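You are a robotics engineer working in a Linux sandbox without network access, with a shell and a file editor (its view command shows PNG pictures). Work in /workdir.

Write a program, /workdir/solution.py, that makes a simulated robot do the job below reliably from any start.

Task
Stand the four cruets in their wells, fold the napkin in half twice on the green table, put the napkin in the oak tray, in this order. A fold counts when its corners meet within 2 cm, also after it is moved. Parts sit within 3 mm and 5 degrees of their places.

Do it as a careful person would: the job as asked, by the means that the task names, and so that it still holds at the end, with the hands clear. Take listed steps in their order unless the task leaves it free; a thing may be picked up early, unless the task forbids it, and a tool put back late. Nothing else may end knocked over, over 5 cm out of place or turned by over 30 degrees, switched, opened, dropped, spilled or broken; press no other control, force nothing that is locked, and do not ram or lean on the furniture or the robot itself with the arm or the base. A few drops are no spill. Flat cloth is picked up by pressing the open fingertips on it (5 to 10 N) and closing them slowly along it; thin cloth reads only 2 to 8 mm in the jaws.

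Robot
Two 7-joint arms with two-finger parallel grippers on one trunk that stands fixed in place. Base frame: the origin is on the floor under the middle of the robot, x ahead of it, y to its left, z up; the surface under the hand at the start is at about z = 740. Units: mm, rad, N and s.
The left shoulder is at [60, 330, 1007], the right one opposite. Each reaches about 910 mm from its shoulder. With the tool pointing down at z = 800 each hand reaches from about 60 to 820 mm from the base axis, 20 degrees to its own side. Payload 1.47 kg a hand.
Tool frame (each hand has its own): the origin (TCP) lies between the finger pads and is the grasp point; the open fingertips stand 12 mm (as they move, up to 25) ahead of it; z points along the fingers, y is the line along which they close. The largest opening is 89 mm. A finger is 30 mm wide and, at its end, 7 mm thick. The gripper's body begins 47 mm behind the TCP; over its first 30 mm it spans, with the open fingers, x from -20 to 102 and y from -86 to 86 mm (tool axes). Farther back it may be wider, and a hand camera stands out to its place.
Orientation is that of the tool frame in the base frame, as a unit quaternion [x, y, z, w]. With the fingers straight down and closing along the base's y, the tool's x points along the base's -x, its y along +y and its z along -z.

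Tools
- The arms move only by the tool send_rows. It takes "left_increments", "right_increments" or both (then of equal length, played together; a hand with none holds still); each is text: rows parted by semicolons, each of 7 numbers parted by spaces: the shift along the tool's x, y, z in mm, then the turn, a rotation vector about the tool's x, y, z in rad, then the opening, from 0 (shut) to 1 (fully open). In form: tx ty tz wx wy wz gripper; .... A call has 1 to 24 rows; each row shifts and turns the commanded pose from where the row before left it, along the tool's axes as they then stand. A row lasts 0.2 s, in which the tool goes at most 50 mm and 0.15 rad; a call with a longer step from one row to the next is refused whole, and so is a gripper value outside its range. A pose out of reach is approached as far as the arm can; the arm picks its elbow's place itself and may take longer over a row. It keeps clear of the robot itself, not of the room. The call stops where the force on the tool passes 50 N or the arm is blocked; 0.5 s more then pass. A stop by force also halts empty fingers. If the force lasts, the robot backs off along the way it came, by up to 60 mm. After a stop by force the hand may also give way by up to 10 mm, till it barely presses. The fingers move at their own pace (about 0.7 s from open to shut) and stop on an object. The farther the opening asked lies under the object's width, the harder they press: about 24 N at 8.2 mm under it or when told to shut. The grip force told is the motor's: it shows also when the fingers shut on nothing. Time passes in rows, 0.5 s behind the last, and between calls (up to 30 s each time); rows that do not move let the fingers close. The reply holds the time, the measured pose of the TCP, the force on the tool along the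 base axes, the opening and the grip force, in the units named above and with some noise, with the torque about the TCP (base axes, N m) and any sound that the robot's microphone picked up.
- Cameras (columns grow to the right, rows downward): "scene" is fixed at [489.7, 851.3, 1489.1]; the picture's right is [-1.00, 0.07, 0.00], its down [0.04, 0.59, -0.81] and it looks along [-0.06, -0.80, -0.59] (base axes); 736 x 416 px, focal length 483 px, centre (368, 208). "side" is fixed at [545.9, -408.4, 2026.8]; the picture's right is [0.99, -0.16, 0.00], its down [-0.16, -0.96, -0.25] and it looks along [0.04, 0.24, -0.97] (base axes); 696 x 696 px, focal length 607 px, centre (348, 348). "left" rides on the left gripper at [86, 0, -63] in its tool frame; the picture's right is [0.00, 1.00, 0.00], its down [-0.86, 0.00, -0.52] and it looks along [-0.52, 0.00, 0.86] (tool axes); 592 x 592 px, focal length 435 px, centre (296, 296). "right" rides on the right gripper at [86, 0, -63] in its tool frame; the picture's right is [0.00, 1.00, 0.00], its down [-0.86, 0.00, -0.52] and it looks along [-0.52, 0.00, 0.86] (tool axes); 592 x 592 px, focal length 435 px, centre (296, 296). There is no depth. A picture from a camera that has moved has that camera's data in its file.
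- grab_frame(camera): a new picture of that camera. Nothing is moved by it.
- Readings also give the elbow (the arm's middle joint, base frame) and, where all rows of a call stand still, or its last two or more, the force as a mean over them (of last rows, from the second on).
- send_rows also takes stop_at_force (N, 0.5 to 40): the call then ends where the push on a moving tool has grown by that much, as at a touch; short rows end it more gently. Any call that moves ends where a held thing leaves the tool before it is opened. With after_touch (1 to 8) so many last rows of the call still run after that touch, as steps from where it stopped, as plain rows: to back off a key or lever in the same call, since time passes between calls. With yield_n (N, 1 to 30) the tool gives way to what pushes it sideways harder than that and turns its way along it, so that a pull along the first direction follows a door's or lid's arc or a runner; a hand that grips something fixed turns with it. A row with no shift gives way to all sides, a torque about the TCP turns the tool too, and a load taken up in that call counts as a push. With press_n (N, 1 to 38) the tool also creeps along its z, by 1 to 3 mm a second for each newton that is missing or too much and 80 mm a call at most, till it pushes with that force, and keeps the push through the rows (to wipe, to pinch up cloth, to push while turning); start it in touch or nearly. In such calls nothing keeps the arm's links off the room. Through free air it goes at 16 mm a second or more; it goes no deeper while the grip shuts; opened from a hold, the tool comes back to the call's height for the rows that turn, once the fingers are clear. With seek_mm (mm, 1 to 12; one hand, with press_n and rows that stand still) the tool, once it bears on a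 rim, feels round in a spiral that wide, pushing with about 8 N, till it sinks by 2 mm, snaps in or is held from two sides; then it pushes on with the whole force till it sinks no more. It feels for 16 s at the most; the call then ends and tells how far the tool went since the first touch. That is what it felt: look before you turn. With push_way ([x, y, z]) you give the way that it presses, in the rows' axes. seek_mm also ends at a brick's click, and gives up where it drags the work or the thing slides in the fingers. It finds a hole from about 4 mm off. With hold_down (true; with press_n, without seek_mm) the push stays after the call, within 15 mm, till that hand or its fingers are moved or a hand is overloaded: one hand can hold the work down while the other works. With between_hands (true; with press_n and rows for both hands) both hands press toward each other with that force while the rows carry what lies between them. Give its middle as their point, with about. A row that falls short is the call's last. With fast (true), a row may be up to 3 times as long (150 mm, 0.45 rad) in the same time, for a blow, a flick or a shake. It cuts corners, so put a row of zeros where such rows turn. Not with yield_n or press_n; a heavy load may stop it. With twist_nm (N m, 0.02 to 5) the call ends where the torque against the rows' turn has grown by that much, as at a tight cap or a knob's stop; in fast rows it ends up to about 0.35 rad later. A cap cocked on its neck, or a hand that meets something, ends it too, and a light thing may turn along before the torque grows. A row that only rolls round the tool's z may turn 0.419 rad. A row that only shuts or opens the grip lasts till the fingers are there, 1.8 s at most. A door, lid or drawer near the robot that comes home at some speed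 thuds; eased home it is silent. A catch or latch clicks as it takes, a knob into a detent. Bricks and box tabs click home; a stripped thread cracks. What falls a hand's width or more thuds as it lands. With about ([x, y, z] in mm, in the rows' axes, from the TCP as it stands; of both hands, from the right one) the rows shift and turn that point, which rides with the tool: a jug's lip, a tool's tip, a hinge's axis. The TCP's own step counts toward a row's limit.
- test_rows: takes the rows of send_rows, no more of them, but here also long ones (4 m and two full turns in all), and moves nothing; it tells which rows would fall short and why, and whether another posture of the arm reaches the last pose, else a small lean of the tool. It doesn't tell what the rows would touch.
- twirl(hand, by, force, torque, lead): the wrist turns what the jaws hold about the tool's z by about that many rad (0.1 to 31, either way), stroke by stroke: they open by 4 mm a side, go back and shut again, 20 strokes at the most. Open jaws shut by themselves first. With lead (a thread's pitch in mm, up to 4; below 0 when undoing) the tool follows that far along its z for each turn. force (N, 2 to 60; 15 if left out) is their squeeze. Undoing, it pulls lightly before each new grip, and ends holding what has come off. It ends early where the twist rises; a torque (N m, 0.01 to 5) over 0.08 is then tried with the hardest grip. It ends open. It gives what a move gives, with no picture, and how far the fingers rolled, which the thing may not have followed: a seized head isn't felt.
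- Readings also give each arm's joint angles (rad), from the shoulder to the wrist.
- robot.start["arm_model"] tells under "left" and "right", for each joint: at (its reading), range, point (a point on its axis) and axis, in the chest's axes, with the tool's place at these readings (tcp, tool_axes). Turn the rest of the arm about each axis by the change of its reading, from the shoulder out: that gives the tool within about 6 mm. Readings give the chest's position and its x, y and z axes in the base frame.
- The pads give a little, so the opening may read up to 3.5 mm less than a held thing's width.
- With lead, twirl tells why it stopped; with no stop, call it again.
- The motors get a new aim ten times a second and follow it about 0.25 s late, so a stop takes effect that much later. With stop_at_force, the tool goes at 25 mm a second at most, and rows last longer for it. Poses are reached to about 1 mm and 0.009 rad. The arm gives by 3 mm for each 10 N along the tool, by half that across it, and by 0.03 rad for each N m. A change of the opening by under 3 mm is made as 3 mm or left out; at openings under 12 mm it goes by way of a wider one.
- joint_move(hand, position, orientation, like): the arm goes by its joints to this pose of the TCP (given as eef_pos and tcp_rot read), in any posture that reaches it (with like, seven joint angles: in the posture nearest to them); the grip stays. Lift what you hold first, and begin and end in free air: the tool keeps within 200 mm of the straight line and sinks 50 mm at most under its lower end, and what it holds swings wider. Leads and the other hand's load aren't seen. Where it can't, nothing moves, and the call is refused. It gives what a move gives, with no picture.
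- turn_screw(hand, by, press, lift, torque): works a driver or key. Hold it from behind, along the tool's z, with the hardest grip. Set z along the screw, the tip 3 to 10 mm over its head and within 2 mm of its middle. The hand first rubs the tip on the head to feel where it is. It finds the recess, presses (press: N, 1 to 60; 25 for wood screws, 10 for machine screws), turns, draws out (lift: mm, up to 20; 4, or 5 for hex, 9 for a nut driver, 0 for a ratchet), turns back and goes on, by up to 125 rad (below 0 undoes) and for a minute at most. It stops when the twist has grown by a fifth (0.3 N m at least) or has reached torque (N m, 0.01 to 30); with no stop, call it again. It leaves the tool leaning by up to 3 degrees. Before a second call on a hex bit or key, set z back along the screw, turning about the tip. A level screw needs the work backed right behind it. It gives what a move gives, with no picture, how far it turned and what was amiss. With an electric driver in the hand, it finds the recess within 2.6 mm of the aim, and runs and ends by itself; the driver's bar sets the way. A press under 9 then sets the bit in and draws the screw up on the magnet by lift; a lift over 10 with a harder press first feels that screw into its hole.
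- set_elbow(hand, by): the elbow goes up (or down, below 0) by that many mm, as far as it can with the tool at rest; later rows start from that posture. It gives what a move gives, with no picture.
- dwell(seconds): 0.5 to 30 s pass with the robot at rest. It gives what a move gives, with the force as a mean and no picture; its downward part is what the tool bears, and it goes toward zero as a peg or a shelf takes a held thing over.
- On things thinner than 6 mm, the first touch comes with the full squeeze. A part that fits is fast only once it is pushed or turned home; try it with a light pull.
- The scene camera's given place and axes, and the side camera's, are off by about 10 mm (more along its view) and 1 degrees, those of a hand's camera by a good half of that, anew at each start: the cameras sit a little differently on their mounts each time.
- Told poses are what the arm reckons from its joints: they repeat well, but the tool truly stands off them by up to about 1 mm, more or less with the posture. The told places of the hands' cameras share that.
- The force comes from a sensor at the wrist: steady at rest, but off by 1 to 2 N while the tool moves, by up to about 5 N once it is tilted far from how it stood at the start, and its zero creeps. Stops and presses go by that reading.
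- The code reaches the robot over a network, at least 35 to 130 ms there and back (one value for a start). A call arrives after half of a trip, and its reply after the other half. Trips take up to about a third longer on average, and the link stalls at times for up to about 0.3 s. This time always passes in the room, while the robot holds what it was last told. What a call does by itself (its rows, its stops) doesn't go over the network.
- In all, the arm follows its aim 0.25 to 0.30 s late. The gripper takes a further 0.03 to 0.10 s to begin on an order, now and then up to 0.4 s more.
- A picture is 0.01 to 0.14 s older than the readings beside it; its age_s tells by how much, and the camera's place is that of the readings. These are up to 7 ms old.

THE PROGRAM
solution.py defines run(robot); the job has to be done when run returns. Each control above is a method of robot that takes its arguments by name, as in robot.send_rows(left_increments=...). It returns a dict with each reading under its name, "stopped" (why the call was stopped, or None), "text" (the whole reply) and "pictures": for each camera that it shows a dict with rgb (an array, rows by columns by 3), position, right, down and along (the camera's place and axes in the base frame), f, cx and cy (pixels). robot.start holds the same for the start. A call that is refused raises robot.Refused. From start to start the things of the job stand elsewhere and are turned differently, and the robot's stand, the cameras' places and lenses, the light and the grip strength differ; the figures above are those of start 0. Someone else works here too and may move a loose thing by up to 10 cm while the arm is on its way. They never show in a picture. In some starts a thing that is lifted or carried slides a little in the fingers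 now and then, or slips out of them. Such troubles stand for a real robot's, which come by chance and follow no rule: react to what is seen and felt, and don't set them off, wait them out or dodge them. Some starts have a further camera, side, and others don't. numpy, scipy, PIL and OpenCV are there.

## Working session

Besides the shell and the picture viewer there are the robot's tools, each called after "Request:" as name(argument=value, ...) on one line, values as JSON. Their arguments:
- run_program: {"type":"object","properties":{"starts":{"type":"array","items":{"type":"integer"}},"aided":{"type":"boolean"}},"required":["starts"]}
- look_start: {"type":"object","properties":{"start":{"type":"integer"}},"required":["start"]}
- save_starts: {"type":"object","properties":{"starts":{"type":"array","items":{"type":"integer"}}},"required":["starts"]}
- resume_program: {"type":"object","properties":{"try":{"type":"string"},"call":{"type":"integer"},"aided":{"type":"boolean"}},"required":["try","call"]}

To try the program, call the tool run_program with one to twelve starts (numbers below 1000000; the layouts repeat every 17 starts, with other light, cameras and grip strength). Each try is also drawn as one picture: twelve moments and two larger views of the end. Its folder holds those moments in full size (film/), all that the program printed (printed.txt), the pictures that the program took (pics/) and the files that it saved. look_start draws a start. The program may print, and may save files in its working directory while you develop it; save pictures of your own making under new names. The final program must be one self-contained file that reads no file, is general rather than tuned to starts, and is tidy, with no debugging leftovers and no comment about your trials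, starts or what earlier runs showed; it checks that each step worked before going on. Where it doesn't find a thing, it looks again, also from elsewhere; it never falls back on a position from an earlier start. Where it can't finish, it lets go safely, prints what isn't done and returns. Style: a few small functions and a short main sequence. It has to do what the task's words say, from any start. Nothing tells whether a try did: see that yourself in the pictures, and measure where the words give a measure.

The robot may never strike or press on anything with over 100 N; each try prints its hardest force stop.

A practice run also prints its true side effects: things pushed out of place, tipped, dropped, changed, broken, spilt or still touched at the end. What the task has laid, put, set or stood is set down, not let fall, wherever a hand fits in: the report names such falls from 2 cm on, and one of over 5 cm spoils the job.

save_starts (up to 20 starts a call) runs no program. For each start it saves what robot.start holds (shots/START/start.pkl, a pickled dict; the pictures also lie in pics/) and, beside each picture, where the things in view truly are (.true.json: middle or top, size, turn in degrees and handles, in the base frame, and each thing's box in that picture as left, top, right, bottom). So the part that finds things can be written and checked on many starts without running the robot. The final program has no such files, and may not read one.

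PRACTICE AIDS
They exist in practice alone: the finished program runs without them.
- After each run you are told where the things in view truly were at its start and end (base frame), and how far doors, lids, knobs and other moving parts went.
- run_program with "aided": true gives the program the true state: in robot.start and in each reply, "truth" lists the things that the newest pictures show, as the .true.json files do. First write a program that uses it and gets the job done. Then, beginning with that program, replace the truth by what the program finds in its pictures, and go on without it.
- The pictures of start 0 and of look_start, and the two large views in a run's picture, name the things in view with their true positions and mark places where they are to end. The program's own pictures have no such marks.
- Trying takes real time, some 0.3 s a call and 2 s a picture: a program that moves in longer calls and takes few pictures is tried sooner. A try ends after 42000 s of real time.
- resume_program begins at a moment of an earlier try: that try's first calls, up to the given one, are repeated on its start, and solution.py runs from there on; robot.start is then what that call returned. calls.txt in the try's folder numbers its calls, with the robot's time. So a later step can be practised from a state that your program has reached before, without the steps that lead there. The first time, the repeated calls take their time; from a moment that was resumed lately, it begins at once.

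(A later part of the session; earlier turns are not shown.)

```bash
cd /workdir; wc -l src/*.py; cat src/f_cruet_steps.py
```

```text
  212 src/a_core.py
   75 src/b_view.py
  116 src/c_tray.py
  147 src/d_cruet.py
   27 src/e_cloth.py
  338 src/f_cruet_steps.py
  195 src/g_cloth_steps.py
 1110 total


# ---------------------------------------------------------------- the cruets

GRASP = 50.0            # height of the grip above a cruet's foot
WELL_TUCK = 130.0       # keeps the right elbow off the wall behind the tray
TRAY_LOOKOUTS = PARK[RIGHT][0], (560, -130, 1100), (450, -60, 1120)
CRUET_LOOKOUTS = ((500, 100, 1120), 90), ((500, 400, 1100), 270)
SEARCH = (400, 300), (650, 300), (450, 20), (700, 20)


def find_tray(bot, scene):
    """Look for the tray from high up; gives the view that shows it."""
    known = scene.tray is not None
    for pos in ([on_tray(scene.tray, 70, 100, 1080)] if known else []) + list(TRAY_LOOKOUTS):
        view = bot.look_from(RIGHT, pos, -90, PARK[RIGHT][2])
        tray = spot_tray(view, scene.tray[2] if known else None)
        if tray is not None:
            scene.tray = tray
            return view
    raise Failed("the tray is not to be seen")


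def measure_tray(bot, scene):
    """Circle the empty wells with the right hand's camera."""
    for _ in range(3):
        find_tray(bot, scene)
        yaw, views = scene.tray[2], []
        bot.swing(RIGHT, on_tray(scene.tray, WELLS_AHEAD, 30, 930), down(yaw - 90), WELL_TUCK)
        for ahead, left, z, turn in ((0, 30, 930, -90), (-30, 0, 930, -180), (0, -30, 930, -260), (0, 30, 840, -260),
                                     (0, 0, 840, -175), (0, 0, 840, -90)):
            bot.go(RIGHT, on_tray(scene.tray, WELLS_AHEAD + ahead, left, z), down(yaw + turn))
            views.append(bot.look(RIGHT))
        tray = fit_tray(views, scene.tray)
        if tray is not None:
            scene.tray = tray
            return
    raise Failed("the wells are not to be made out")


def distance(hand, points):
    return norm(points[..., :2] - SHOULDER[hand], axis=-1)


def hand_for(point):
    return RIGHT if distance(RIGHT, point) <= REACH else LEFT


def tuck_for(hand, point):
    return np.interp(point[1], [-150, 100], [WELL_TUCK, 60]) * (hand == RIGHT)


def room(points, others):
    """How far the nearest of the other cruets stands from these points, as far as that matters."""
    return min([norm((point - other)[:2]) for point in points for other in others] + [75])


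def places(scene, cruet, centre, half):
    """Where near centre this cruet may stand: on the table, off the leaflet behind the tray and off the others."""
    feet = grid(at(centre, 0), half, 3.0).reshape(-1, 3)
    feet[:, 2] = ground_at(scene.tray, feet)
    ahead, left = (feet[:, :2] - scene.tray[:2]).T
    free = (ahead > -200) & (left > -130) & ((ahead < 250) | (left > 380)) & (distance(LEFT, feet) < 1100)
    for other in [foot for which, foot in scene.feet.items() if which != cruet]:
        free &= norm((feet - other)[:, :2], axis=1) > 25
    return feet[free]


def note_cruet(scene, cruet, views, centre, half):
    """Look for a standing cruet near centre; gives its foot, which the scene keeps, or None."""
    foot = spot_cruet(views, cruet, places(scene, cruet, centre, half))
    if foot is not None:
        scene.feet[cruet] = foot
    return foot


def survey_cruets(bot, scene):
    """See the cruets from both sides with the left hand's camera, which calibrates it too."""
    views = [bot.look_from(LEFT, *lookout) for lookout in CRUET_LOOKOUTS]
    middle = np.mean([view.eye for view in views], axis=0)
    fit_cruets(views, places(scene, None, middle, 330))
    for some in (views, views[:1], views[1:]):
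        for cruet in reversed(CRUETS):
            if cruet not in scene.feet:
                note_cruet(scene, cruet, some, middle, 330)
    scene.table = views[0]


def look_around(bot, scene, place):
    """Two views of a place, from either side of the arm's way to it."""
    hand = hand_for(place)
    bearing = heading_of(place[:2] - SHOULDER[hand])
    middle = at(SHOULDER[hand], 1050) + unit(bearing) * np.clip(distance(hand, place) - 40, 260, 540)
    middle[1] = max(middle[1], scene.tray[1] + 130)
    spots = [middle + unit(bearing + turn) * 90 for turn in (-90, 90)]
    return [bot.look_from(hand, spot, heading_of(place - spot), tuck_for(hand, spot)) for spot in spots]


def take_fallen(bot, cruet, hand, point, rot):
    """Grip a lying cruet and lift it; tells whether the hand holds it."""
    bot.park(OTHER[hand])
    bot.swing(hand, at(point, ALOFT), rot, tuck_for(hand, point))
    bot.go(hand, point + UP * 70, rot, 2 * cruet.radius + 20)
    if not bot.go(hand, point, stop_at_force=6):
        bot.grip([hand], [2 * cruet.radius + 4, 0])
    if not holds(bot, hand, cruet):
        bot.grip([hand], [2 * cruet.radius + 20])
    bot.go(hand, at(point, ALOFT))
    return holds(bot, hand, cruet)


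def put_fallen(bot, cruet, hand, point, rot):
    """Bring the held cruet to the table and let go of it; tells whether it stayed in the fingers until then."""
    kept = not (bot.swing(hand, at(point, ALOFT), rot, tuck_for(hand, point)) or bot.go(hand, point + UP * 25, rot))
    if holds(bot, hand, cruet):
        bot.go(hand, point - UP * 10, stop_at_force=3, step=4)
    bot.grip([hand], [2 * cruet.radius + 4, 2 * cruet.radius + 20])
    bot.go(hand, at(bot.pos(hand), ALOFT))
    return kept


def stand_up(bot, scene, cruet, foot, heading):
    """Lay a fallen cruet in a free lane, take it aslant there and tip it upright; gives the place in the lane."""
    hand, point = hand_for(foot), foot + unit(heading) * 36 + UP * (33 - cruet.radius)
    others = [*scene.feet.values(), *(well_of(scene.tray, other) for other in CRUETS)]
    lane = np.array([490, max(range(-120, 21, 20), key=lambda y: min(abs(y - other[1]) for other in others)), TABLE + 33])

    def cost(yaw):
        roll = abs(wrap(yaw + 180 - heading_of(point[:2] - SHOULDER[hand])))
        return max(roll, 120) - 2 * room([point - unit(yaw) * out for out in (50, 90)], others)
    yaw = min(heading, heading + 180, key=cost)
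    if (take_fallen(bot, cruet, hand, point, down(yaw)) and put_fallen(bot, cruet, hand, lane, down(yaw - heading))
            and take_fallen(bot, cruet, RIGHT, lane, down(180, 30, 180))):
        lane = lane + [80, 0, 3]
        outward = heading_of(lane[:2] - SHOULDER[RIGHT])
        put_fallen(bot, cruet, RIGHT, lane, down(outward + 180, 60, outward))
    return lane


def find_cruet(bot, scene, cruet, near):
    """Search the table for a cruet, beginning near a point, and stand it up if it has fallen over."""
    waiting = [at(place, TABLE) for place in (near, *SEARCH, scene.tray)]
    for _ in range(14):
        place = waiting.pop(0)
        views = look_around(bot, scene, place)
        fallen = spot_fallen(views, cruet, places(scene, cruet, place, 180))
        if fallen is not None:
            waiting[:0] = stand_up(bot, scene, cruet, *fallen), place
        elif note_cruet(scene, cruet, views, place, 180) is not None:
            return
        if not waiting:
            break
    raise Failed(f"the {cruet.name} is not to be seen standing anywhere")


def grasp_rotation(hand, foot, cruet, others):
    """Fingers and camera clear of the other cruets; leaning outward where the arm is at full stretch."""
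    bearing, beyond = heading_of(foot[:2] - SHOULDER[hand]), distance(hand, foot) - REACH
    rolls = np.arange(-40, 41, 10) if beyond > 0 else np.arange(-130, 101, 10)

    def cost(yaw):
        fingers = room([foot + unit(yaw + side) * (cruet.radius + out) for side in (-90, 90) for out in (0, 30)], others)
        camera = room([foot - unit(yaw) * out for out in (40, 80)], others)
        return abs(wrap(yaw - (bearing + 180 if hand == LEFT else 270))) / 90 - fingers / 5 - min(camera, 50) / 20
    yaw = min(bearing + 180 + SIDE[hand] * rolls, key=cost)
    return down(yaw, beyond / 3 + 8 if beyond > 0 else 0, yaw + 180)


def holds(bot, hand, cruet):
    return abs(bot.gap(hand) - 2 * cruet.radius + 0.5) < 2.5


def foot_held(bot, hand, hold):
    return bot.pos(hand) + bot.rot(hand).apply(hold)


def approach(bot, scene, cruet, hand):
    """Bring the open hand over the cruet; tells whether it stands where it was last seen."""
    foot = scene.feet.pop(cruet)
    rot = grasp_rotation(hand, foot, cruet, scene.feet.values())
    bot.park(OTHER[hand])
    bot.swing(hand, at(foot, ALOFT + 15), rot, tuck_for(hand, foot))
    bot.go(hand, foot + UP * 122, rot, 2 * cruet.radius + 26)
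    seen = note_cruet(scene, cruet, [bot.look(hand)], foot, 50)
    return seen is not None and norm(seen - foot) < 20


def take(bot, scene, cruet, hand):
    """Grip the cruet under the hand; gives its foot in the tool's frame, or None."""
    width, foot = 2 * cruet.radius, scene.feet.pop(cruet)
    bot.go(hand, foot + UP * 115)
    if not bot.go(hand, foot + UP * GRASP, stop_at_force=6):
        foot = fit_foot(bot.look(hand), cruet, foot)
        if not bot.go(hand, foot + UP * GRASP, stop_at_force=6):
            bot.grip([hand], [width + 4, 0])
        if holds(bot, hand, cruet):
            return bot.rot(hand).inv().apply(fit_foot(bot.look(hand), cruet, foot) - bot.pos(hand))
        bot.grip([hand], [width + 26])
    bot.go(hand, at(bot.pos(hand), ALOFT))
    return None


def secure(bot, hand, cruet, hold):
    """Whether the cruet is still squeezed and has not slid far."""
    if not holds(bot, hand, cruet) or bot.now[hand + "_grasp_force"] < 10:
        return False
    foot = foot_held(bot, hand, hold)
    return foot[2] - fit_sunk(bot.look(hand), cruet, foot)[2] < 10


def carry(bot, scene, cruet, hand, hold, goal, rot):
    """Take the held cruet to above a point, as low as the other things allow; tells whether that went well."""
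    start = bot.pos(hand)
    way = np.linspace(start, goal, 50)[:, :2]
    crowded = any(norm(way - other[:2], axis=1).min() < 75 for other in scene.feet.values())
    z = ALOFT if crowded or ground_at(scene.tray, start) > TABLE else start[2] + 40
    if bot.go(hand, start + UP * 25) or not secure(bot, hand, cruet, hold):
        return False
    return not (bot.go(hand, at(start, z)) or bot.go(hand, at(goal, z), rot, step=30)) and secure(bot, hand, cruet, hold)


def set_down(bot, scene, cruet, hand, hold):
    """Lower the cruet, if it is still between the fingers, until it stands; and let go."""
    if bot.gap(hand) > cruet.radius:
        foot = foot_held(bot, hand, hold)
        scene.feet[cruet] = at(foot, ground_at(scene.tray, foot))
        bot.go(hand, bot.pos(hand) + scene.feet[cruet] - foot - UP * 6, stop_at_force=4, step=4)
    bot.grip([hand], [2 * cruet.radius + 24])
    bot.go(hand, at(bot.pos(hand), ALOFT))


def relay_spot(scene, foot):
    """An even, free place that both hands reach, not far from foot."""
    spots = grid(np.array([450, 300, TABLE]), 200, 10.0).reshape(-1, 3)
    spots = spots[(distance(RIGHT, spots) < REACH - 15) & (distance(LEFT, spots) > 280)]
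    rings = np.concatenate([circle(12) * radius for radius in (10, 25, 45)])
    uneven = np.nan_to_num(scene.table.colours(spots[:, None] + rings).std(axis=1).max(axis=1), nan=1)
    crowding = sum(np.maximum(0, 90 - norm(spots - other, axis=1)) for other in scene.feet.values())
    return spots[np.argmin(norm(spots - foot, axis=1) + 3000 * uneven + 100 * crowding)]


def relay(bot, scene, cruet, hold):
    """The left hand sets its cruet down where the right hand reaches it."""
    foot = foot_held(bot, LEFT, hold)
    spot = relay_spot(scene, foot)
    turn = Rot.from_euler("z", heading_of(spot[:2] - SHOULDER[LEFT]) - heading_of(foot[:2] - SHOULDER[LEFT]), degrees=True)
    carry(bot, scene, cruet, LEFT, hold, spot + turn.apply(bot.pos(LEFT) - foot), turn * bot.rot(LEFT))
    set_down(bot, scene, cruet, LEFT, hold)


def sink(bot, well, hold, feel):
    """Lower the held cruet into the well; tells whether it reached the floor. With feel, it may search on the rim."""
    def above_floor():
        return foot_held(bot, RIGHT, hold)[2] - FLOOR
    rot, lead = bot.rot(RIGHT), bot.rot(RIGHT).apply(hold)
    for _ in range(2):
        bot.go(RIGHT, well - lead + UP * 14, rot)
    bot.go(RIGHT, at(well, FLOOR - 8) - lead, rot, stop_at_force=5, step=3)
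    if above_floor() > 3:
        bot.grip([RIGHT], [0] * 8, press_n=10)
    if above_floor() > 4 and feel:
        bot.grip([RIGHT], [0] * 3, press_n=10, seek_mm=6)
    return above_floor() < 4


def beside_wells(scene):
    return on_tray(scene.tray, WELLS_AHEAD, 260, ALOFT)


def seat(bot, scene, cruet, hold):
    """Look at the well and at the held cruet and put one in the other; tells whether it is in.

    The hand comes from beside the tray, and goes back there with a cruet that does not go in."""
    for feel in (False, False, True):
        rot = down(scene.tray[2] - 90)
        if ground_at(scene.tray, bot.pos(RIGHT)) == TABLE or bot.pos(RIGHT)[2] > ALOFT + 50:
            bot.swing(RIGHT, beside_wells(scene), rot, WELL_TUCK)
        if not holds(bot, RIGHT, cruet) or bot.go(RIGHT, at(well_of(scene.tray, cruet), ALOFT), rot):
            break
        view = bot.look(RIGHT)
        tray = fit_well(view, scene.tray, cruet)
        if tray is None:
            find_tray(bot, scene)
            continue
        slid = bot.rot(RIGHT).inv().apply(fit_sunk(view, cruet, foot_held(bot, RIGHT, hold)) - bot.pos(RIGHT))
        scene.tray = tray
        if sink(bot, well_of(tray, cruet), slid, feel):
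            return True
        bot.go(RIGHT, at(bot.pos(RIGHT), ALOFT))
    if holds(bot, RIGHT, cruet):
        bot.go(RIGHT, beside_wells(scene))
    return False


def insert(bot, scene, cruet, hold):
    """The right hand stands its cruet in the well; tells whether it is seen to stand there."""
    arrived = carry(bot, scene, cruet, RIGHT, hold, beside_wells(scene), down(scene.tray[2] - 90))
    if not (arrived and seat(bot, scene, cruet, hold)):
        set_down(bot, scene, cruet, RIGHT, hold)
        return False
    foot = at(foot_held(bot, RIGHT, hold), FLOOR)
    bot.grip([RIGHT], [2 * cruet.radius + 16])
    bot.go(RIGHT, at(bot.pos(RIGHT), ALOFT))
    if stands_in(bot.look(RIGHT), cruet, foot, 6):
        return True
    scene.feet[cruet] = foot
    return False


def stand_cruet(bot, scene, cruet):
    near = SEARCH[0]
    for _ in range(12):
        if cruet not in scene.feet:
            find_cruet(bot, scene, cruet, near)
        hand = hand_for(scene.feet[cruet])
        hold = take(bot, scene, cruet, hand) if approach(bot, scene, cruet, hand) else None
        if hold is not None and hand == LEFT:
            relay(bot, scene, cruet, hold)
        elif hold is not None and insert(bot, scene, cruet, hold):
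            return
        near = bot.pos(hand)
    raise Failed(f"the {cruet.name} could not be brought to its well")


def stand_cruets(bot, scene):
    measure_tray(bot, scene)
    survey_cruets(bot, scene)
    waiting = CRUETS
    for _ in range(3):
        for cruet in waiting:
            stand_cruet(bot, scene, cruet)
        bot.grip([RIGHT], [OPEN])
        view = find_tray(bot, scene)
        waiting = [cruet for cruet in CRUETS if not stands_in(view, cruet, well_of(scene.tray, cruet), 9)]
        if not waiting:
            return
        scene.feet = {cruet: at(well_of(scene.tray, cruet), FLOOR) for cruet in waiting}
    raise Failed(f"the {waiting[0].name} does not stay in its well")
```

```bash
cd /workdir; cat src/a_core.py src/b_view.py; cat tools/build.sh
```

```text
"""Stand four cruets in their wells, fold the napkin in half twice and lay it in the tray."""
from dataclasses import dataclass, field, replace

import cv2
import numpy as np
from scipy.optimize import least_squares
from scipy.spatial.transform import Rotation as Rot

LEFT, RIGHT = "left", "right"
SIDE = {LEFT: 1, RIGHT: -1}
OTHER = {LEFT: RIGHT, RIGHT: LEFT}
SHOULDER = {LEFT: np.array([60.0, 330.0]), RIGHT: np.array([60.0, -330.0])}
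REACH = 685.0           # from the shoulder, with the fingers pointing down
OPEN = 88.9
TABLE = 740.0
ALOFT = TABLE + 175     # at this height a hand and its load clear all that stands on the table
PARK = {LEFT: ((380, 560, 1020), 90, 0), RIGHT: ((500, -230, 1080), -90, 90)}      # place, yaw, tuck
UP = np.array([0.0, 0.0, 1.0])
norm = np.linalg.norm

TRAY_SIZE = 320.0, 240.0
RIM, FLOOR = TABLE + 24, TABLE + 8      # top of the tray; floor of its wells and of its compartment
WELLS_AHEAD = 120.0                     # of the tray's middle
COMPARTMENT_AHEAD = -36.0
NAPKIN = 340.0


@dataclass(frozen=True)
class Cruet:
    name: str
    colour: str
    radius: float
    shoulder: float     # height up to which it has that radius
    top: float          # radius of its cap or cork
    height: float
    well: float         # place of its well in the row

    @property
    def shaker(self):
        return self.name.endswith("shaker")


CRUETS = (Cruet("salt shaker", "white", 14.0, 58.0, 10.0, 62.0, 97.0),
          Cruet("pepper shaker", "black", 17.0, 62.0, 13.0, 66.0, 42.0),
          Cruet("vinegar cruet", "red", 20.5, 49.5, 9.1, 90.5, -19.0),
          Cruet("oil cruet", "yellow", 24.0, 49.5, 9.1, 90.5, -87.0))


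@dataclass
class Scene:
    """What has been seen of the things of the job."""
    tray: np.ndarray = None                     # x, y, yaw
    feet: dict = field(default_factory=dict)    # of the cruets that wait their turn
    table: object = None                        # a view of the table between the arms
    napkin: np.ndarray = None                   # corners of its outline


class Failed(Exception):
    """A step could not be finished."""


# ---------------------------------------------------------------- geometry (mm, degrees)

def unit(heading):
    return np.array([np.cos(np.radians(heading)), np.sin(np.radians(heading)), 0.0])


def heading_of(vector):
    return np.degrees(np.arctan2(vector[1], vector[0]))


def wrap(angle):
    return (angle + 180) % 360 - 180


def at(point, z):
    return np.array([point[0], point[1], z], float)


def down(yaw, lean=0.0, toward=0.0):
    """Fingers down, the camera on the side opposite to yaw, the tips leaning toward a heading."""
    tilt = Rot.from_rotvec(unit(toward - 90) * np.radians(lean))
    return tilt * Rot.from_euler("z", yaw, degrees=True) * Rot.from_quat([0, 1, 0, 0])


def tip(gap):
    """How far the fingertips stand ahead of the TCP at an opening."""
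    return np.sqrt(55 ** 2 - (gap / 2 - 9) ** 2) - 30


# ---------------------------------------------------------------- motion

class Bot:
    """The robot with its newest readings; moves are given as poses in the base frame."""

    def __init__(self, robot):
        self.robot = robot
        self.now = dict(robot.start)
        self.asked = {hand: min(OPEN, self.gap(hand)) for hand in SIDE}
        self.mount = {hand: np.zeros(6) for hand in SIDE}

    def pos(self, hand):
        return np.array(self.now[hand + "_eef_pos"], float)

    def rot(self, hand):
        return Rot.from_quat(self.now[hand + "_tcp_rot"])

    def gap(self, hand):
        return self.now[hand + "_finger_gap"]

    def call(self, tool, **args):
        reply = getattr(self.robot, tool)(**args)
        self.now.update(reply)
        return reply.get("stopped")

    def look(self, hand):
        self.call("grab_frame", camera=hand)
        return View(self.now["pictures"][hand], self.mount[hand])

    def play(self, paths, **options):
        """Run {hand: [(position, rotation, opening), ...]}; gives why it was stopped, or None."""
        last = {hand: (self.pos(hand), self.rot(hand)) for hand in paths}
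        for first in range(0, len(next(iter(paths.values()))), 24):
            args = {}
            for hand, path in paths.items():
                rows = []
                for pos, rot, gap in path[first:first + 24]:
                    back = last[hand][1].inv()
                    row = [*back.apply(pos - last[hand][0]), *(back * rot).as_rotvec(), gap / OPEN]
                    rows.append(" ".join(f"{value:.4f}" for value in row))
                    last[hand], self.asked[hand] = (pos, rot), gap
                args[hand + "_increments"] = ";".join(rows)
            stopped = self.call("send_rows", **args, **options)
            if stopped:
                return stopped
        return None

    def line(self, goals, step=35.0, **options):
        """Go straight to {hand: (position, rotation, opening)}; None leaves a part as it is."""
        legs, rows = {}, 1
        for hand, (pos, rot, gap) in goals.items():
            shift = np.zeros(3) if pos is None else pos - self.pos(hand)
            turn = np.zeros(3) if rot is None else (rot * self.rot(hand).inv()).as_rotvec()
            legs[hand] = shift, turn, self.asked[hand] if gap is None else gap
            rows = max(rows, int(np.ceil(max(norm(shift) / step, norm(turn) / 0.13))))
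        return self.play({hand: [(self.pos(hand) + shift * t, Rot.from_rotvec(turn * t) * self.rot(hand), gap)
                                 for t in np.arange(1, rows + 1) / rows]
                          for hand, (shift, turn, gap) in legs.items()}, **options)

    def go(self, hand, pos=None, rot=None, gap=None, **options):
        return self.line({hand: (pos, rot, gap)}, **options)

    def grip(self, hands, gaps, **options):
        return self.play({hand: [(self.pos(hand), self.rot(hand), gap) for gap in gaps] for hand in hands}, **options)

    def arm(self, hand, joints):
        """The TCP, the tool's axes and the elbow at these joint angles."""
        model = self.robot.start["arm_model"][hand]
        turn, shift, points = np.eye(3), np.array(self.robot.start["chest position"], float), []
        for point, axis, angle in zip(model["point"], model["axis"], np.subtract(joints, model["at"])):
            points.append(turn @ point + shift)
            turn = turn @ cv2.Rodrigues(np.multiply(axis, angle / norm(axis)))[0]
            shift = points[-1] - turn @ point
        return turn @ model["tcp"] + shift, turn @ np.transpose(model["tool_axes"]), points[3]

    def posture(self, hand, pos, rot, tuck):
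        """Joint angles for a pose, with the elbow tucked in by that much toward the other arm."""
        bearing = heading_of(pos[:2] - SHOULDER[hand])
        inward = unit(bearing - 90 * SIDE[hand])[:2]
        roll = wrap(SIDE[hand] * (heading_of(rot.apply([1, 0, 0])) - bearing))
        usual = np.array([np.radians(-SIDE[hand] * bearing) + tuck / 150, 0.5, -tuck / 150, 1.8, 0, 1, np.radians(roll)])

        def misfit(joints):
            tcp, axes, elbow = self.arm(hand, joints)
            return np.r_[tcp - pos, 300 * cv2.Rodrigues(rot.as_matrix() @ axes.T)[0].ravel(),
                         0.05 * ((elbow[:2] - SHOULDER[hand]) @ inward - tuck), joints - usual]
        lowest = np.where((np.arange(7) == 1) & (tuck != 0), 0.05, -np.inf)
        joints = least_squares(misfit, usual, bounds=(lowest, np.inf), max_nfev=40).x
        return np.radians(wrap(np.degrees(joints)))

    def swing(self, hand, pos, rot, tuck=0.0):
        """Go by the joints, above all that stands on the table, in short legs that keep near the straight line.

        It ends early where a load slips out, and then gives the reason."""
        if self.pos(hand)[2] < ALOFT - 15:
            self.go(hand, at(self.pos(hand), ALOFT))
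        way = self.pos(hand), np.array(pos, float)
        postures = np.array(self.now[hand + "_joint angles"]), self.posture(hand, way[1], rot, tuck)
        count = int(np.abs(postures[1] - postures[0])[:6].max() / 0.5) + 2
        for leg, (point, like) in enumerate(zip(np.linspace(*way, count)[1:], np.linspace(*postures, count)[1:]), 2):
            turned = rot if leg == count else down(heading_of(-self.arm(hand, like)[1][:, 0]))
            try:
                stopped = self.call("joint_move", hand=hand, position=point.tolist(),
                                    orientation=turned.as_quat().tolist(), like=like.tolist())
            except self.robot.Refused:
                stopped = self.go(hand, point, turned)
            if stopped and "left the tool" not in stopped:
                raise Failed(f"the {hand} arm met something on its way")
            if stopped:
                return stopped
        return None

    def park(self, hand):
        """Get this hand out of the other one's way."""
        pos, yaw, tuck = PARK[hand]
        if SIDE[hand] * (self.pos(hand)[1] - pos[1]) < -10 or self.pos(hand)[2] < ALOFT - 15:
            self.swing(hand, pos, down(yaw), tuck)

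    def look_from(self, hand, pos, yaw, tuck=0.0):
        self.park(OTHER[hand])
        self.swing(hand, pos, down(yaw), tuck)
        return self.look(hand)


# ---------------------------------------------------------------- seeing

class View:
    """A picture of a hand's camera. mount corrects the camera's told place (mm) and axes (mrad)."""

    def __init__(self, picture, mount):
        self.picture, self.mount = picture, mount
        self.told = np.array([picture["right"], picture["down"], picture["along"]], float)
        self.centre = np.array([picture["cx"], picture["cy"]]) - 0.5
        self.image = np.log(cv2.GaussianBlur(np.asarray(picture["rgb"], np.float32), (0, 0), 0.9) + 10)

    @property
    def eye(self):
        return self.picture["position"] + self.mount[:3] @ self.told

    @property
    def axes(self):
        return cv2.Rodrigues(self.mount[3:] / 1000)[0] @ self.told

    def pixels(self, points):
        seen = (points - self.eye) @ self.axes.T
        return self.centre + self.picture["f"] * seen[..., :2] / np.maximum(seen[..., 2:], 1)

    def cast(self, pixels, z):
        """Where the rays through these pixels meet the height z."""
        rays = (pixels - self.centre) / self.picture["f"] @ self.axes[:2] + self.axes[2]
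        return self.eye + rays * ((z - self.eye[2]) / rays[..., 2])[..., None]

    def grain(self, points):
        """The size of a pixel at these points."""
        return norm(points - self.eye, axis=-1, keepdims=True) / self.picture["f"]

    def colours(self, points):
        """Log of red, green and blue at these points; nan outside of the picture."""
        pixels = self.pixels(points).astype(np.float32).reshape(-1, 2)
        padded = np.resize(pixels, (len(pixels) // 1000 + 1, 1000, 2))
        found = cv2.remap(self.image, padded, None, cv2.INTER_LINEAR, borderValue=(np.nan,) * 3)
        return found.reshape(-1, 3)[:len(pixels)].reshape(points.shape)

    def contrast(self, points, normals, width):
        """How much the colour changes across an outline, between width before and behind it."""
        change = self.colours(points + normals * width) - self.colours(points - normals * width)
        return np.nan_to_num(norm(change, axis=-1))

    def edges(self, points, normals, reach):
        """The pixel and the strength of the clearest edge within reach pixels of each point."""
        steps = np.arange(-reach, reach + 0.1, 0.25)[:, None, None]
        normals = normals * self.grain(points)
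        strength = self.contrast(points + normals * steps, normals, 1.0)
        best = np.argmax(strength * (1 - 0.3 * (steps[..., 0] / reach) ** 2), axis=0)
        inside = (best > 0) & (best < len(steps) - 1)
        return self.pixels(points + normals * steps[best, 0]), strength[best, np.arange(len(best))] * inside


def fit(views, outline, guess, spread, reaches=(6, 3, 2)):
    """Move outline(view, values) -> (points, normals) onto the edges in the views.

    spread tells how far each value may be off. Gives the values and the share of the outline that was seen."""
    values = np.array(guess, float)
    for reach in reaches:
        found = [view.edges(*outline(view, values), reach) for view in views]

        def misses(trial):
            parts = []
            for view, (pixels, _) in zip(views, found):
                points, normals = outline(view, trial)
                parts.append(np.sum((view.cast(pixels, points[:, 2]) - points) * normals / view.grain(points), axis=1))
            return np.concatenate(parts)
        strength = np.concatenate([strength for _, strength in found])
        weight = np.clip(strength / 0.2, 0, 1)
        values = least_squares(lambda trial: np.r_[weight * np.arcsinh(misses(trial) * 2), (trial - guess) / spread],
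                               values, loss="cauchy", max_nfev=12).x
    return values, np.mean((np.abs(misses(values)) < 1.2) & (strength > 0.05))
#!/bin/bash
cd /workdir; cat src/*.py > solution.py; for f in "$@"; do cat dev/$f.py >> solution.py; done; python3 -m py_compile solution.py && wc -l solution.py
```

```bash
cd /workdir; cat src/c_tray.py src/d_cruet.py src/e_cloth.py
```

```text
def grid(centre, half, step):
    """Points of a level square around a point, as rows (along x) by columns (along y)."""
    steps = np.arange(-half, half + step / 2, step)
    return centre + np.stack(np.broadcast_arrays(steps[:, None], steps, 0.0), axis=-1)


def circle(count):
    return np.array([unit(angle) for angle in np.arange(count) * 360 / count])


def on_tray(tray, ahead, left, z):
    """A point given from the middle of the tray (x, y, yaw), whose wells lie ahead."""
    return at(tray, z) + unit(tray[2]) * ahead + unit(tray[2] + 90) * left


def well_of(tray, cruet):
    return on_tray(tray, WELLS_AHEAD, cruet.well, RIM)


def ground_at(tray, points):
    """The height of what things at these points stand on."""
    offsets = points[..., :2] - tray[:2]
    inside = [abs(offsets @ unit(tray[2] + 90 * side)[:2]) < TRAY_SIZE[side] / 2 for side in (0, 1)]
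    return np.where(np.all(inside, axis=0), FLOOR, TABLE)


def rims(tray, cruets=CRUETS, count=48):
    ring = circle(count)
    return (np.concatenate([well_of(tray, cruet) + ring * (cruet.radius + 1) for cruet in cruets]),
            np.tile(ring, (len(cruets), 1)))


def darkest_inside(view, points, normals, half, step):
    """The shift that puts an outline around something darker, and how well it does."""
    shifts = grid(np.zeros(3), half, step).reshape(-1, 1, 3)
    inside, outside = (view.colours(points + shifts + normals * side * 2).mean(axis=-1) for side in (-1, 1))
    score = np.nan_to_num(np.clip(outside - inside, -0.25, 0.25)).mean(axis=1)
    return shifts[score.argmax(), 0], score.max()


def spot_rectangle(view, feature, size, z, yaws):
    """The rectangle in which feature(colours) stands out most from its border: how much, and (x, y, yaw)."""
    points, patch = grid(at(view.cast(view.centre, z), z), 450, 5.0), grid(np.zeros(3), 280, 5.0)
    values, best = np.nan_to_num(feature(view.colours(points))), (-np.inf,)
    for yaw in yaws:
        out = np.maximum(abs(patch @ unit(yaw)) - size[0] / 2, abs(patch @ unit(yaw + 90)) - size[1] / 2)
        inner, border = out < 0, (out > 5) & (out < 35)
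        score = cv2.filter2D(values, -1, inner / inner.sum() - border / border.sum(), borderType=cv2.BORDER_CONSTANT)
        best = max(best, (score.max(), *points.reshape(-1, 3)[score.argmax()][:2], yaw))
    return best[0], np.array(best[1:])


def tray_outline(view, tray):
    """The tray's edges against the table: the foot of the sides that face the camera, the top of the others."""
    parts = []
    for side in range(4):
        out, along = unit(tray[2] + 90 * side), unit(tray[2] + 90 * side + 90)
        middle = at(tray, RIM) + out * TRAY_SIZE[side % 2] / 2
        middle[2] = TABLE if (view.eye - middle) @ out > 0 else RIM
        points = middle + np.outer(np.linspace(-0.45, 0.45, 30) * TRAY_SIZE[1 - side % 2], along)
        parts.append((points, np.tile(out, (30, 1))))
    return np.concatenate(parts, axis=1)


def spot_tray(view, yaw=None):
    """The tray as (x, y, yaw), or None. Its empty wells tell which way it lies, unless a former yaw does."""
    def wood(colours):
        return np.clip((colours[..., 0] - colours[..., 1]) / 0.25 - 0.4, -1, 1)
    score, tray = spot_rectangle(view, wood, TRAY_SIZE, RIM, np.arange(-90, 90, 3) + (yaw or 0))
    if score < 0.8:
        return None
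    tray = fit([view], tray_outline, tray, np.array([8, 8, 3]), (12, 6, 3))[0]
    if yaw is not None:
        return tray
    guesses = tray, tray + [0, 0, 180]
    matches = [darkest_inside(view, *rims(guess, count=16), 24, 2) for guess in guesses]
    choice = np.argmax([score for _, score in matches])
    return guesses[choice] + matches[choice][0] if matches[choice][1] > 0.06 else None


def calibrate(views, sightings, outline, guess):
    """Fit the values of an outline and the camera's place on its hand together; None if they do not fit.

    sightings are (view, point as that view shows it, function of the values that gives the point)."""
    mount, count = views[0].mount, len(guess)
    start, spread = np.r_[guess, mount], np.r_[np.full(count, 15), 6, 6, 9, 8, 8, 8]
    pixels = [view.pixels(point) for view, point, _ in sightings]

    def misses(values):
        mount[:] = values[count:]
        parts = [view.cast(pixel, point[2]) - where(values) for (view, point, where), pixel in zip(sightings, pixels)]
        return np.r_[np.ravel(parts) / 2, (values - start) / spread]

    def mounted(view, values):
        mount[:] = values[count:]
        return outline(view, values)
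    values, share = fit(views, mounted, least_squares(misses, start, loss="soft_l1").x, spread, (10, 6, 3, 2))
    mount[:] = (values if share > 0.65 else start)[count:]
    return values[:count] if share > 0.65 else None


def fit_tray(views, tray):
    """The tray's exact place from several views of its empty wells; this also calibrates the camera."""
    sightings = [(view, well_of(tray, cruet) + darkest_inside(view, *rims(tray, [cruet]), 28, 1)[0],
                  lambda values, cruet=cruet: well_of(values, cruet))
                 for view in views if view.eye[2] > RIM + 180 for cruet in CRUETS]
    return calibrate(views, sightings, lambda _, values: rims(values), tray)


def fit_well(view, tray, cruet):
    """The tray, shifted so that this cruet's well lies where the view shows it. None if it is not near."""
    shift, darkness = darkest_inside(view, *rims(tray, [cruet]), 16, 1)
    tray, share = fit([view], lambda _, values: rims(values, [cruet], 90), tray + shift, np.array([3, 3, 0.001]))
    return tray if darkness > 0.08 and share > 0.6 else None


def around(view, feet, radius, height, angle, axis=UP):
    """Points on cylinders that rise from feet, by the angle from the camera's side; and their normals."""
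    side = np.cross(axis, view.eye - feet)[..., None, :]
    side, angle = side / norm(side, axis=-1, keepdims=True), np.radians(np.reshape(angle, (-1, 1)))
    normals = np.cross(side, axis) * np.cos(angle) + side * np.sin(angle)
    return feet[..., None, :] + normals * np.reshape(radius, (-1, 1)) + axis * np.reshape(height, (-1, 1)), normals


def silhouette(view, cruet, feet, count=10):
    """The edges that a standing cruet shows: foot, sides, top and the rim of a shaker's cap."""
    front, whole = np.linspace(-70, 70, count), np.arange(2 * count) * 180 / count
    graze = np.degrees(np.arccos(min(0.9, cruet.radius / np.median(norm((view.eye - feet)[..., :2], axis=-1)))))
    parts = [(cruet.radius, 2.0, front), (cruet.top, cruet.height, whole)]
    parts += [(cruet.radius, np.linspace(8, cruet.shoulder, count), angle) for angle in (-graze, graze)]
    if cruet.shaker:
        parts += [(cruet.radius, cruet.shoulder, whole * 0.75 - 128), (cruet.radius, cruet.shoulder - 8, front)]
    else:
        parts += [(cruet.radius, cruet.shoulder, side * np.linspace(95, 120, count // 3)) for side in (-1, 1)]
    return around(view, feet, *np.concatenate([np.broadcast_arrays(*part) for part in parts], axis=1))


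def fallen_silhouette(view, cruet, feet, axis):
    """The edges that a cruet on its side shows: its flanks, both ends and the rim of its cap or cork."""
    heights = np.linspace(4, cruet.height - 5, 9)
    radii = np.interp(heights, [cruet.shoulder, cruet.shoulder + 22], [cruet.radius, cruet.top])
    flanks = [around(view, feet, radii, heights, np.full(9, angle), axis) for angle in (-87, 87)]
    rim = (cruet.radius, cruet.height - 12, 12) if cruet.shaker else (cruet.top, cruet.height - 12, 5)
    rings = [around(view, feet, radius, height, np.linspace(-60, 60, count), axis)[0]
             for radius, height, count in ((cruet.radius, 0, 6), (cruet.top, cruet.height, 5), rim)]
    return np.concatenate(flanks + [(points, np.broadcast_to(axis, points.shape)) for points in rings], axis=-2)


def edge_share(view, points, normals):
    """The share of an outline that the picture shows."""
    width, tangents = 1.6 * np.maximum(1, view.grain(points)), np.gradient(points, axis=-2)
    across = view.contrast(points, normals, width)
    along = view.contrast(points, tangents / norm(tangents, axis=-1, keepdims=True), width)
    in_view = np.maximum(np.sum(across > 0, axis=-1), 0.8 * across.shape[-1])
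    return np.tanh(np.maximum(across - along, 0) / 0.15).sum(axis=-1) / in_view


def outlined(view, cruet, feet):
    return edge_share(view, *silhouette(view, cruet, feet, 6))


def coloured(view, cruet, feet, axis=UP):
    """How well the colours fit this cruet at each of the places, from 0 to 1. Backlit, white looks grey."""
    def colours(radius, height, angle):
        return view.colours(around(view, feet, radius, height, angle, axis)[0])
    body = np.median(colours(cruet.radius, np.repeat([24, 35, 46], 3), np.tile([-40, 0, 40], 3)), axis=-2)
    light = np.mean(body - np.median(colours(cruet.radius + 12, 0, np.linspace(-100, 100, 9)), axis=-2), axis=-1)
    glint = colours(cruet.radius - 2, cruet.height - 2, np.linspace(-90, 90, 13)).mean(axis=-1).max(axis=-1)
    red, yellow = body[:, 0] - body[:, 1], body[:, 1] - body[:, 2]
    shaker = [0.45 - red, 0.45 - yellow, glint - np.median(view.image) + 0.3]
    margins = {"white": [light + 0.6, *shaker], "black": [-light, *shaker],
               "red": [red - 0.02, 0.5 - yellow], "yellow": [yellow - 0.2, 0.45 - red]}[cruet.colour]
    return np.nan_to_num(np.clip(np.min(margins, axis=0) / 0.2, 0, 1))


def likeness(views, cruet, feet):
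    """How much the pictures look like this cruet standing at each of the places, from 0 to 1."""
    score = np.zeros(len(feet))
    for view in views:
        top = view.contrast(*around(view, feet, cruet.top + 1, cruet.height, np.arange(8) * 45), 5)
        likely = top.mean(axis=-1) > 0.1
        if likely.any():
            score[likely] += outlined(view, cruet, feet[likely]) * coloured(view, cruet, feet[likely])
    return score / len(views)


def spot_cruet(views, cruet, feet):
    """The foot of a cruet that stands at or near one of these places. None if it is not seen."""
    score = likeness(views, cruet, feet)
    if score.max(initial=0) < 0.56 - 0.06 * len(views):
        return None
    return fit(views, lambda view, foot: silhouette(view, cruet, foot), feet[score.argmax()], np.array([4, 4, 0.01]))[0]


def fallen_likeness(views, cruet, feet, axis):
    """How much the pictures look like this cruet lying with its foot at each of the places, from 0 to 1."""
    score = np.zeros(len(feet))
    flanks = [view.contrast(*around(view, feet, cruet.radius, 25, [-90, 90], axis), 5) for view in views]
    likely = np.mean(np.minimum(flanks, 0.2), axis=(0, 2)) > 0.14
    if likely.any():
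        for view in views:
            share = edge_share(view, *fallen_silhouette(view, cruet, feet[likely], axis))
            score[likely] += share * coloured(view, cruet, feet[likely], axis)
    return score / len(views)


def spot_fallen(views, cruet, places):
    """The foot and the heading of the top of a cruet that lies at one of these places. None if none lies there."""
    def best(middles, headings):
        scores = np.array([fallen_likeness(views, cruet, middles - unit(way) * 30, unit(way)) for way in headings])
        way, middle = np.unravel_index(scores.argmax(), scores.shape)
        return scores.max(), middles[middle], headings[way]
    _, middle, heading = best(places + UP * cruet.radius, np.arange(0, 360, 10))
    either_way = np.add.outer([heading, heading + 180], np.arange(-12, 13, 3)).ravel()
    score, middle, heading = best(grid(middle, 9, 1.0).reshape(-1, 3), either_way)
    if score < max(0.55, likeness(views, cruet, places).max()):
        return None
    return middle - unit(heading) * 30, heading


def fit_cruets(views, places):
    """Calibrate a camera on the cruets that all of its views show; tells whether that worked."""
    found = {cruet: [spot_cruet([view], cruet, places) for view in views] for cruet in CRUETS}
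    found = [(cruet, feet) for cruet, feet in found.items()
             if all(foot is not None for foot in feet) and np.ptp(feet, axis=0).max() < 50]
    if len(found) < 2:
        return False
    sightings = [(view, foot, lambda values, i=i: at(values[2 * i:], TABLE))
                 for i, (_, feet) in enumerate(found) for view, foot in zip(views, feet)]

    def outline(view, values):
        parts = [silhouette(view, cruet, at(values[2 * i:], TABLE)) for i, (cruet, _) in enumerate(found)]
        return np.concatenate(parts, axis=1)
    return calibrate(views, sightings, outline, np.ravel([np.mean(feet, axis=0)[:2] for _, feet in found])) is not None


def fit_foot(view, cruet, foot):
    """The foot of a cruet between the fingers, by its edges alone."""
    feet = grid(foot, 12, 1.5).reshape(-1, 3)
    score = outlined(view, cruet, feet) - 0.012 * norm(feet - foot, axis=1)
    return fit([view], lambda _, values: silhouette(view, cruet, values, 14), feet[score.argmax()],
               np.array([3, 3, 0.01]), (8, 5, 3))[0]


def fit_sunk(view, cruet, foot):
    """The foot of a held cruet that may have slid down in the fingers."""
    feet, front = foot - UP * np.arange(-3.0, 36)[:, None], np.linspace(-45, 45, 9)
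    body = view.colours(around(view, foot, cruet.radius, 8, front)[0])
    inside, outside = (norm(view.colours(around(view, feet, cruet.radius + side, 2, front)[0]) - body, axis=-1)
                       for side in (-1.5, 1.5))
    score = outlined(view, cruet, feet) + np.mean(np.minimum(outside, 0.4) - np.minimum(inside, 0.4), axis=-1)
    return fit([view], lambda _, values: silhouette(view, cruet, values, 14), feet[score.argmax()],
               np.array([0.03, 0.03, 3]), (4, 3))[0]


def stands_in(view, cruet, well, tolerance):
    """Whether what shows above the well is this cruet, upright and sunk to the floor."""
    sunk = RIM - FLOOR - 2
    feet = grid(at(well, FLOOR + sunk), 14, 1.0).reshape(-1, 3)
    score = outlined(view, replace(cruet, shoulder=cruet.shoulder - sunk, height=cruet.height - sunk), feet)
    return score.max() > 0.45 and norm((feet[score.argmax()] - well)[:2]) < tolerance


def cloth_outline(corners, z):
    """Points along the sides of a four-cornered piece of cloth, and their normals."""
    corners = np.c_[np.reshape(corners, (4, 2)), np.full(4, z)]
    sides = np.roll(corners, -1, axis=0) - corners
    points = corners[:, None] + sides[:, None] * np.linspace(0.04, 0.96, 30)[:, None]
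    return points.reshape(-1, 3), np.repeat(np.cross(sides, UP) / norm(sides, axis=1, keepdims=True), 30, axis=0)


def spot_cloth(view, size, z):
    """Corners (far right, far left, near left, near right) of blue cloth of about this size, or None;
    and the share of the straight lines between them that its edges follow."""
    def blue(colours):
        return np.clip(1.3 * colours[..., 2] - colours[..., 1] - 0.3 * np.median(view.image[..., 2]), -0.4, 0.3)
    score, (*middle, yaw) = spot_rectangle(view, blue, size, z, np.arange(-45, 45, 3))
    if score < 0.12:
        return None, 0.0
    guess = [middle + (unit(yaw) * size[0] * ahead + unit(yaw + 90) * size[1] * left)[:2] / 2
             for ahead, left in ((1, -1), (1, 1), (-1, 1), (-1, -1))]
    corners, share = fit([view], lambda _, values: cloth_outline(values, z), np.ravel(guess), 12.0, (14, 8, 4, 3))
    return np.c_[corners.reshape(4, 2), np.full(4, z)], share


def lengths(corners):
    """Of the far, left, near and right side."""
    return norm(np.roll(corners, -1, axis=0) - corners, axis=1)
```

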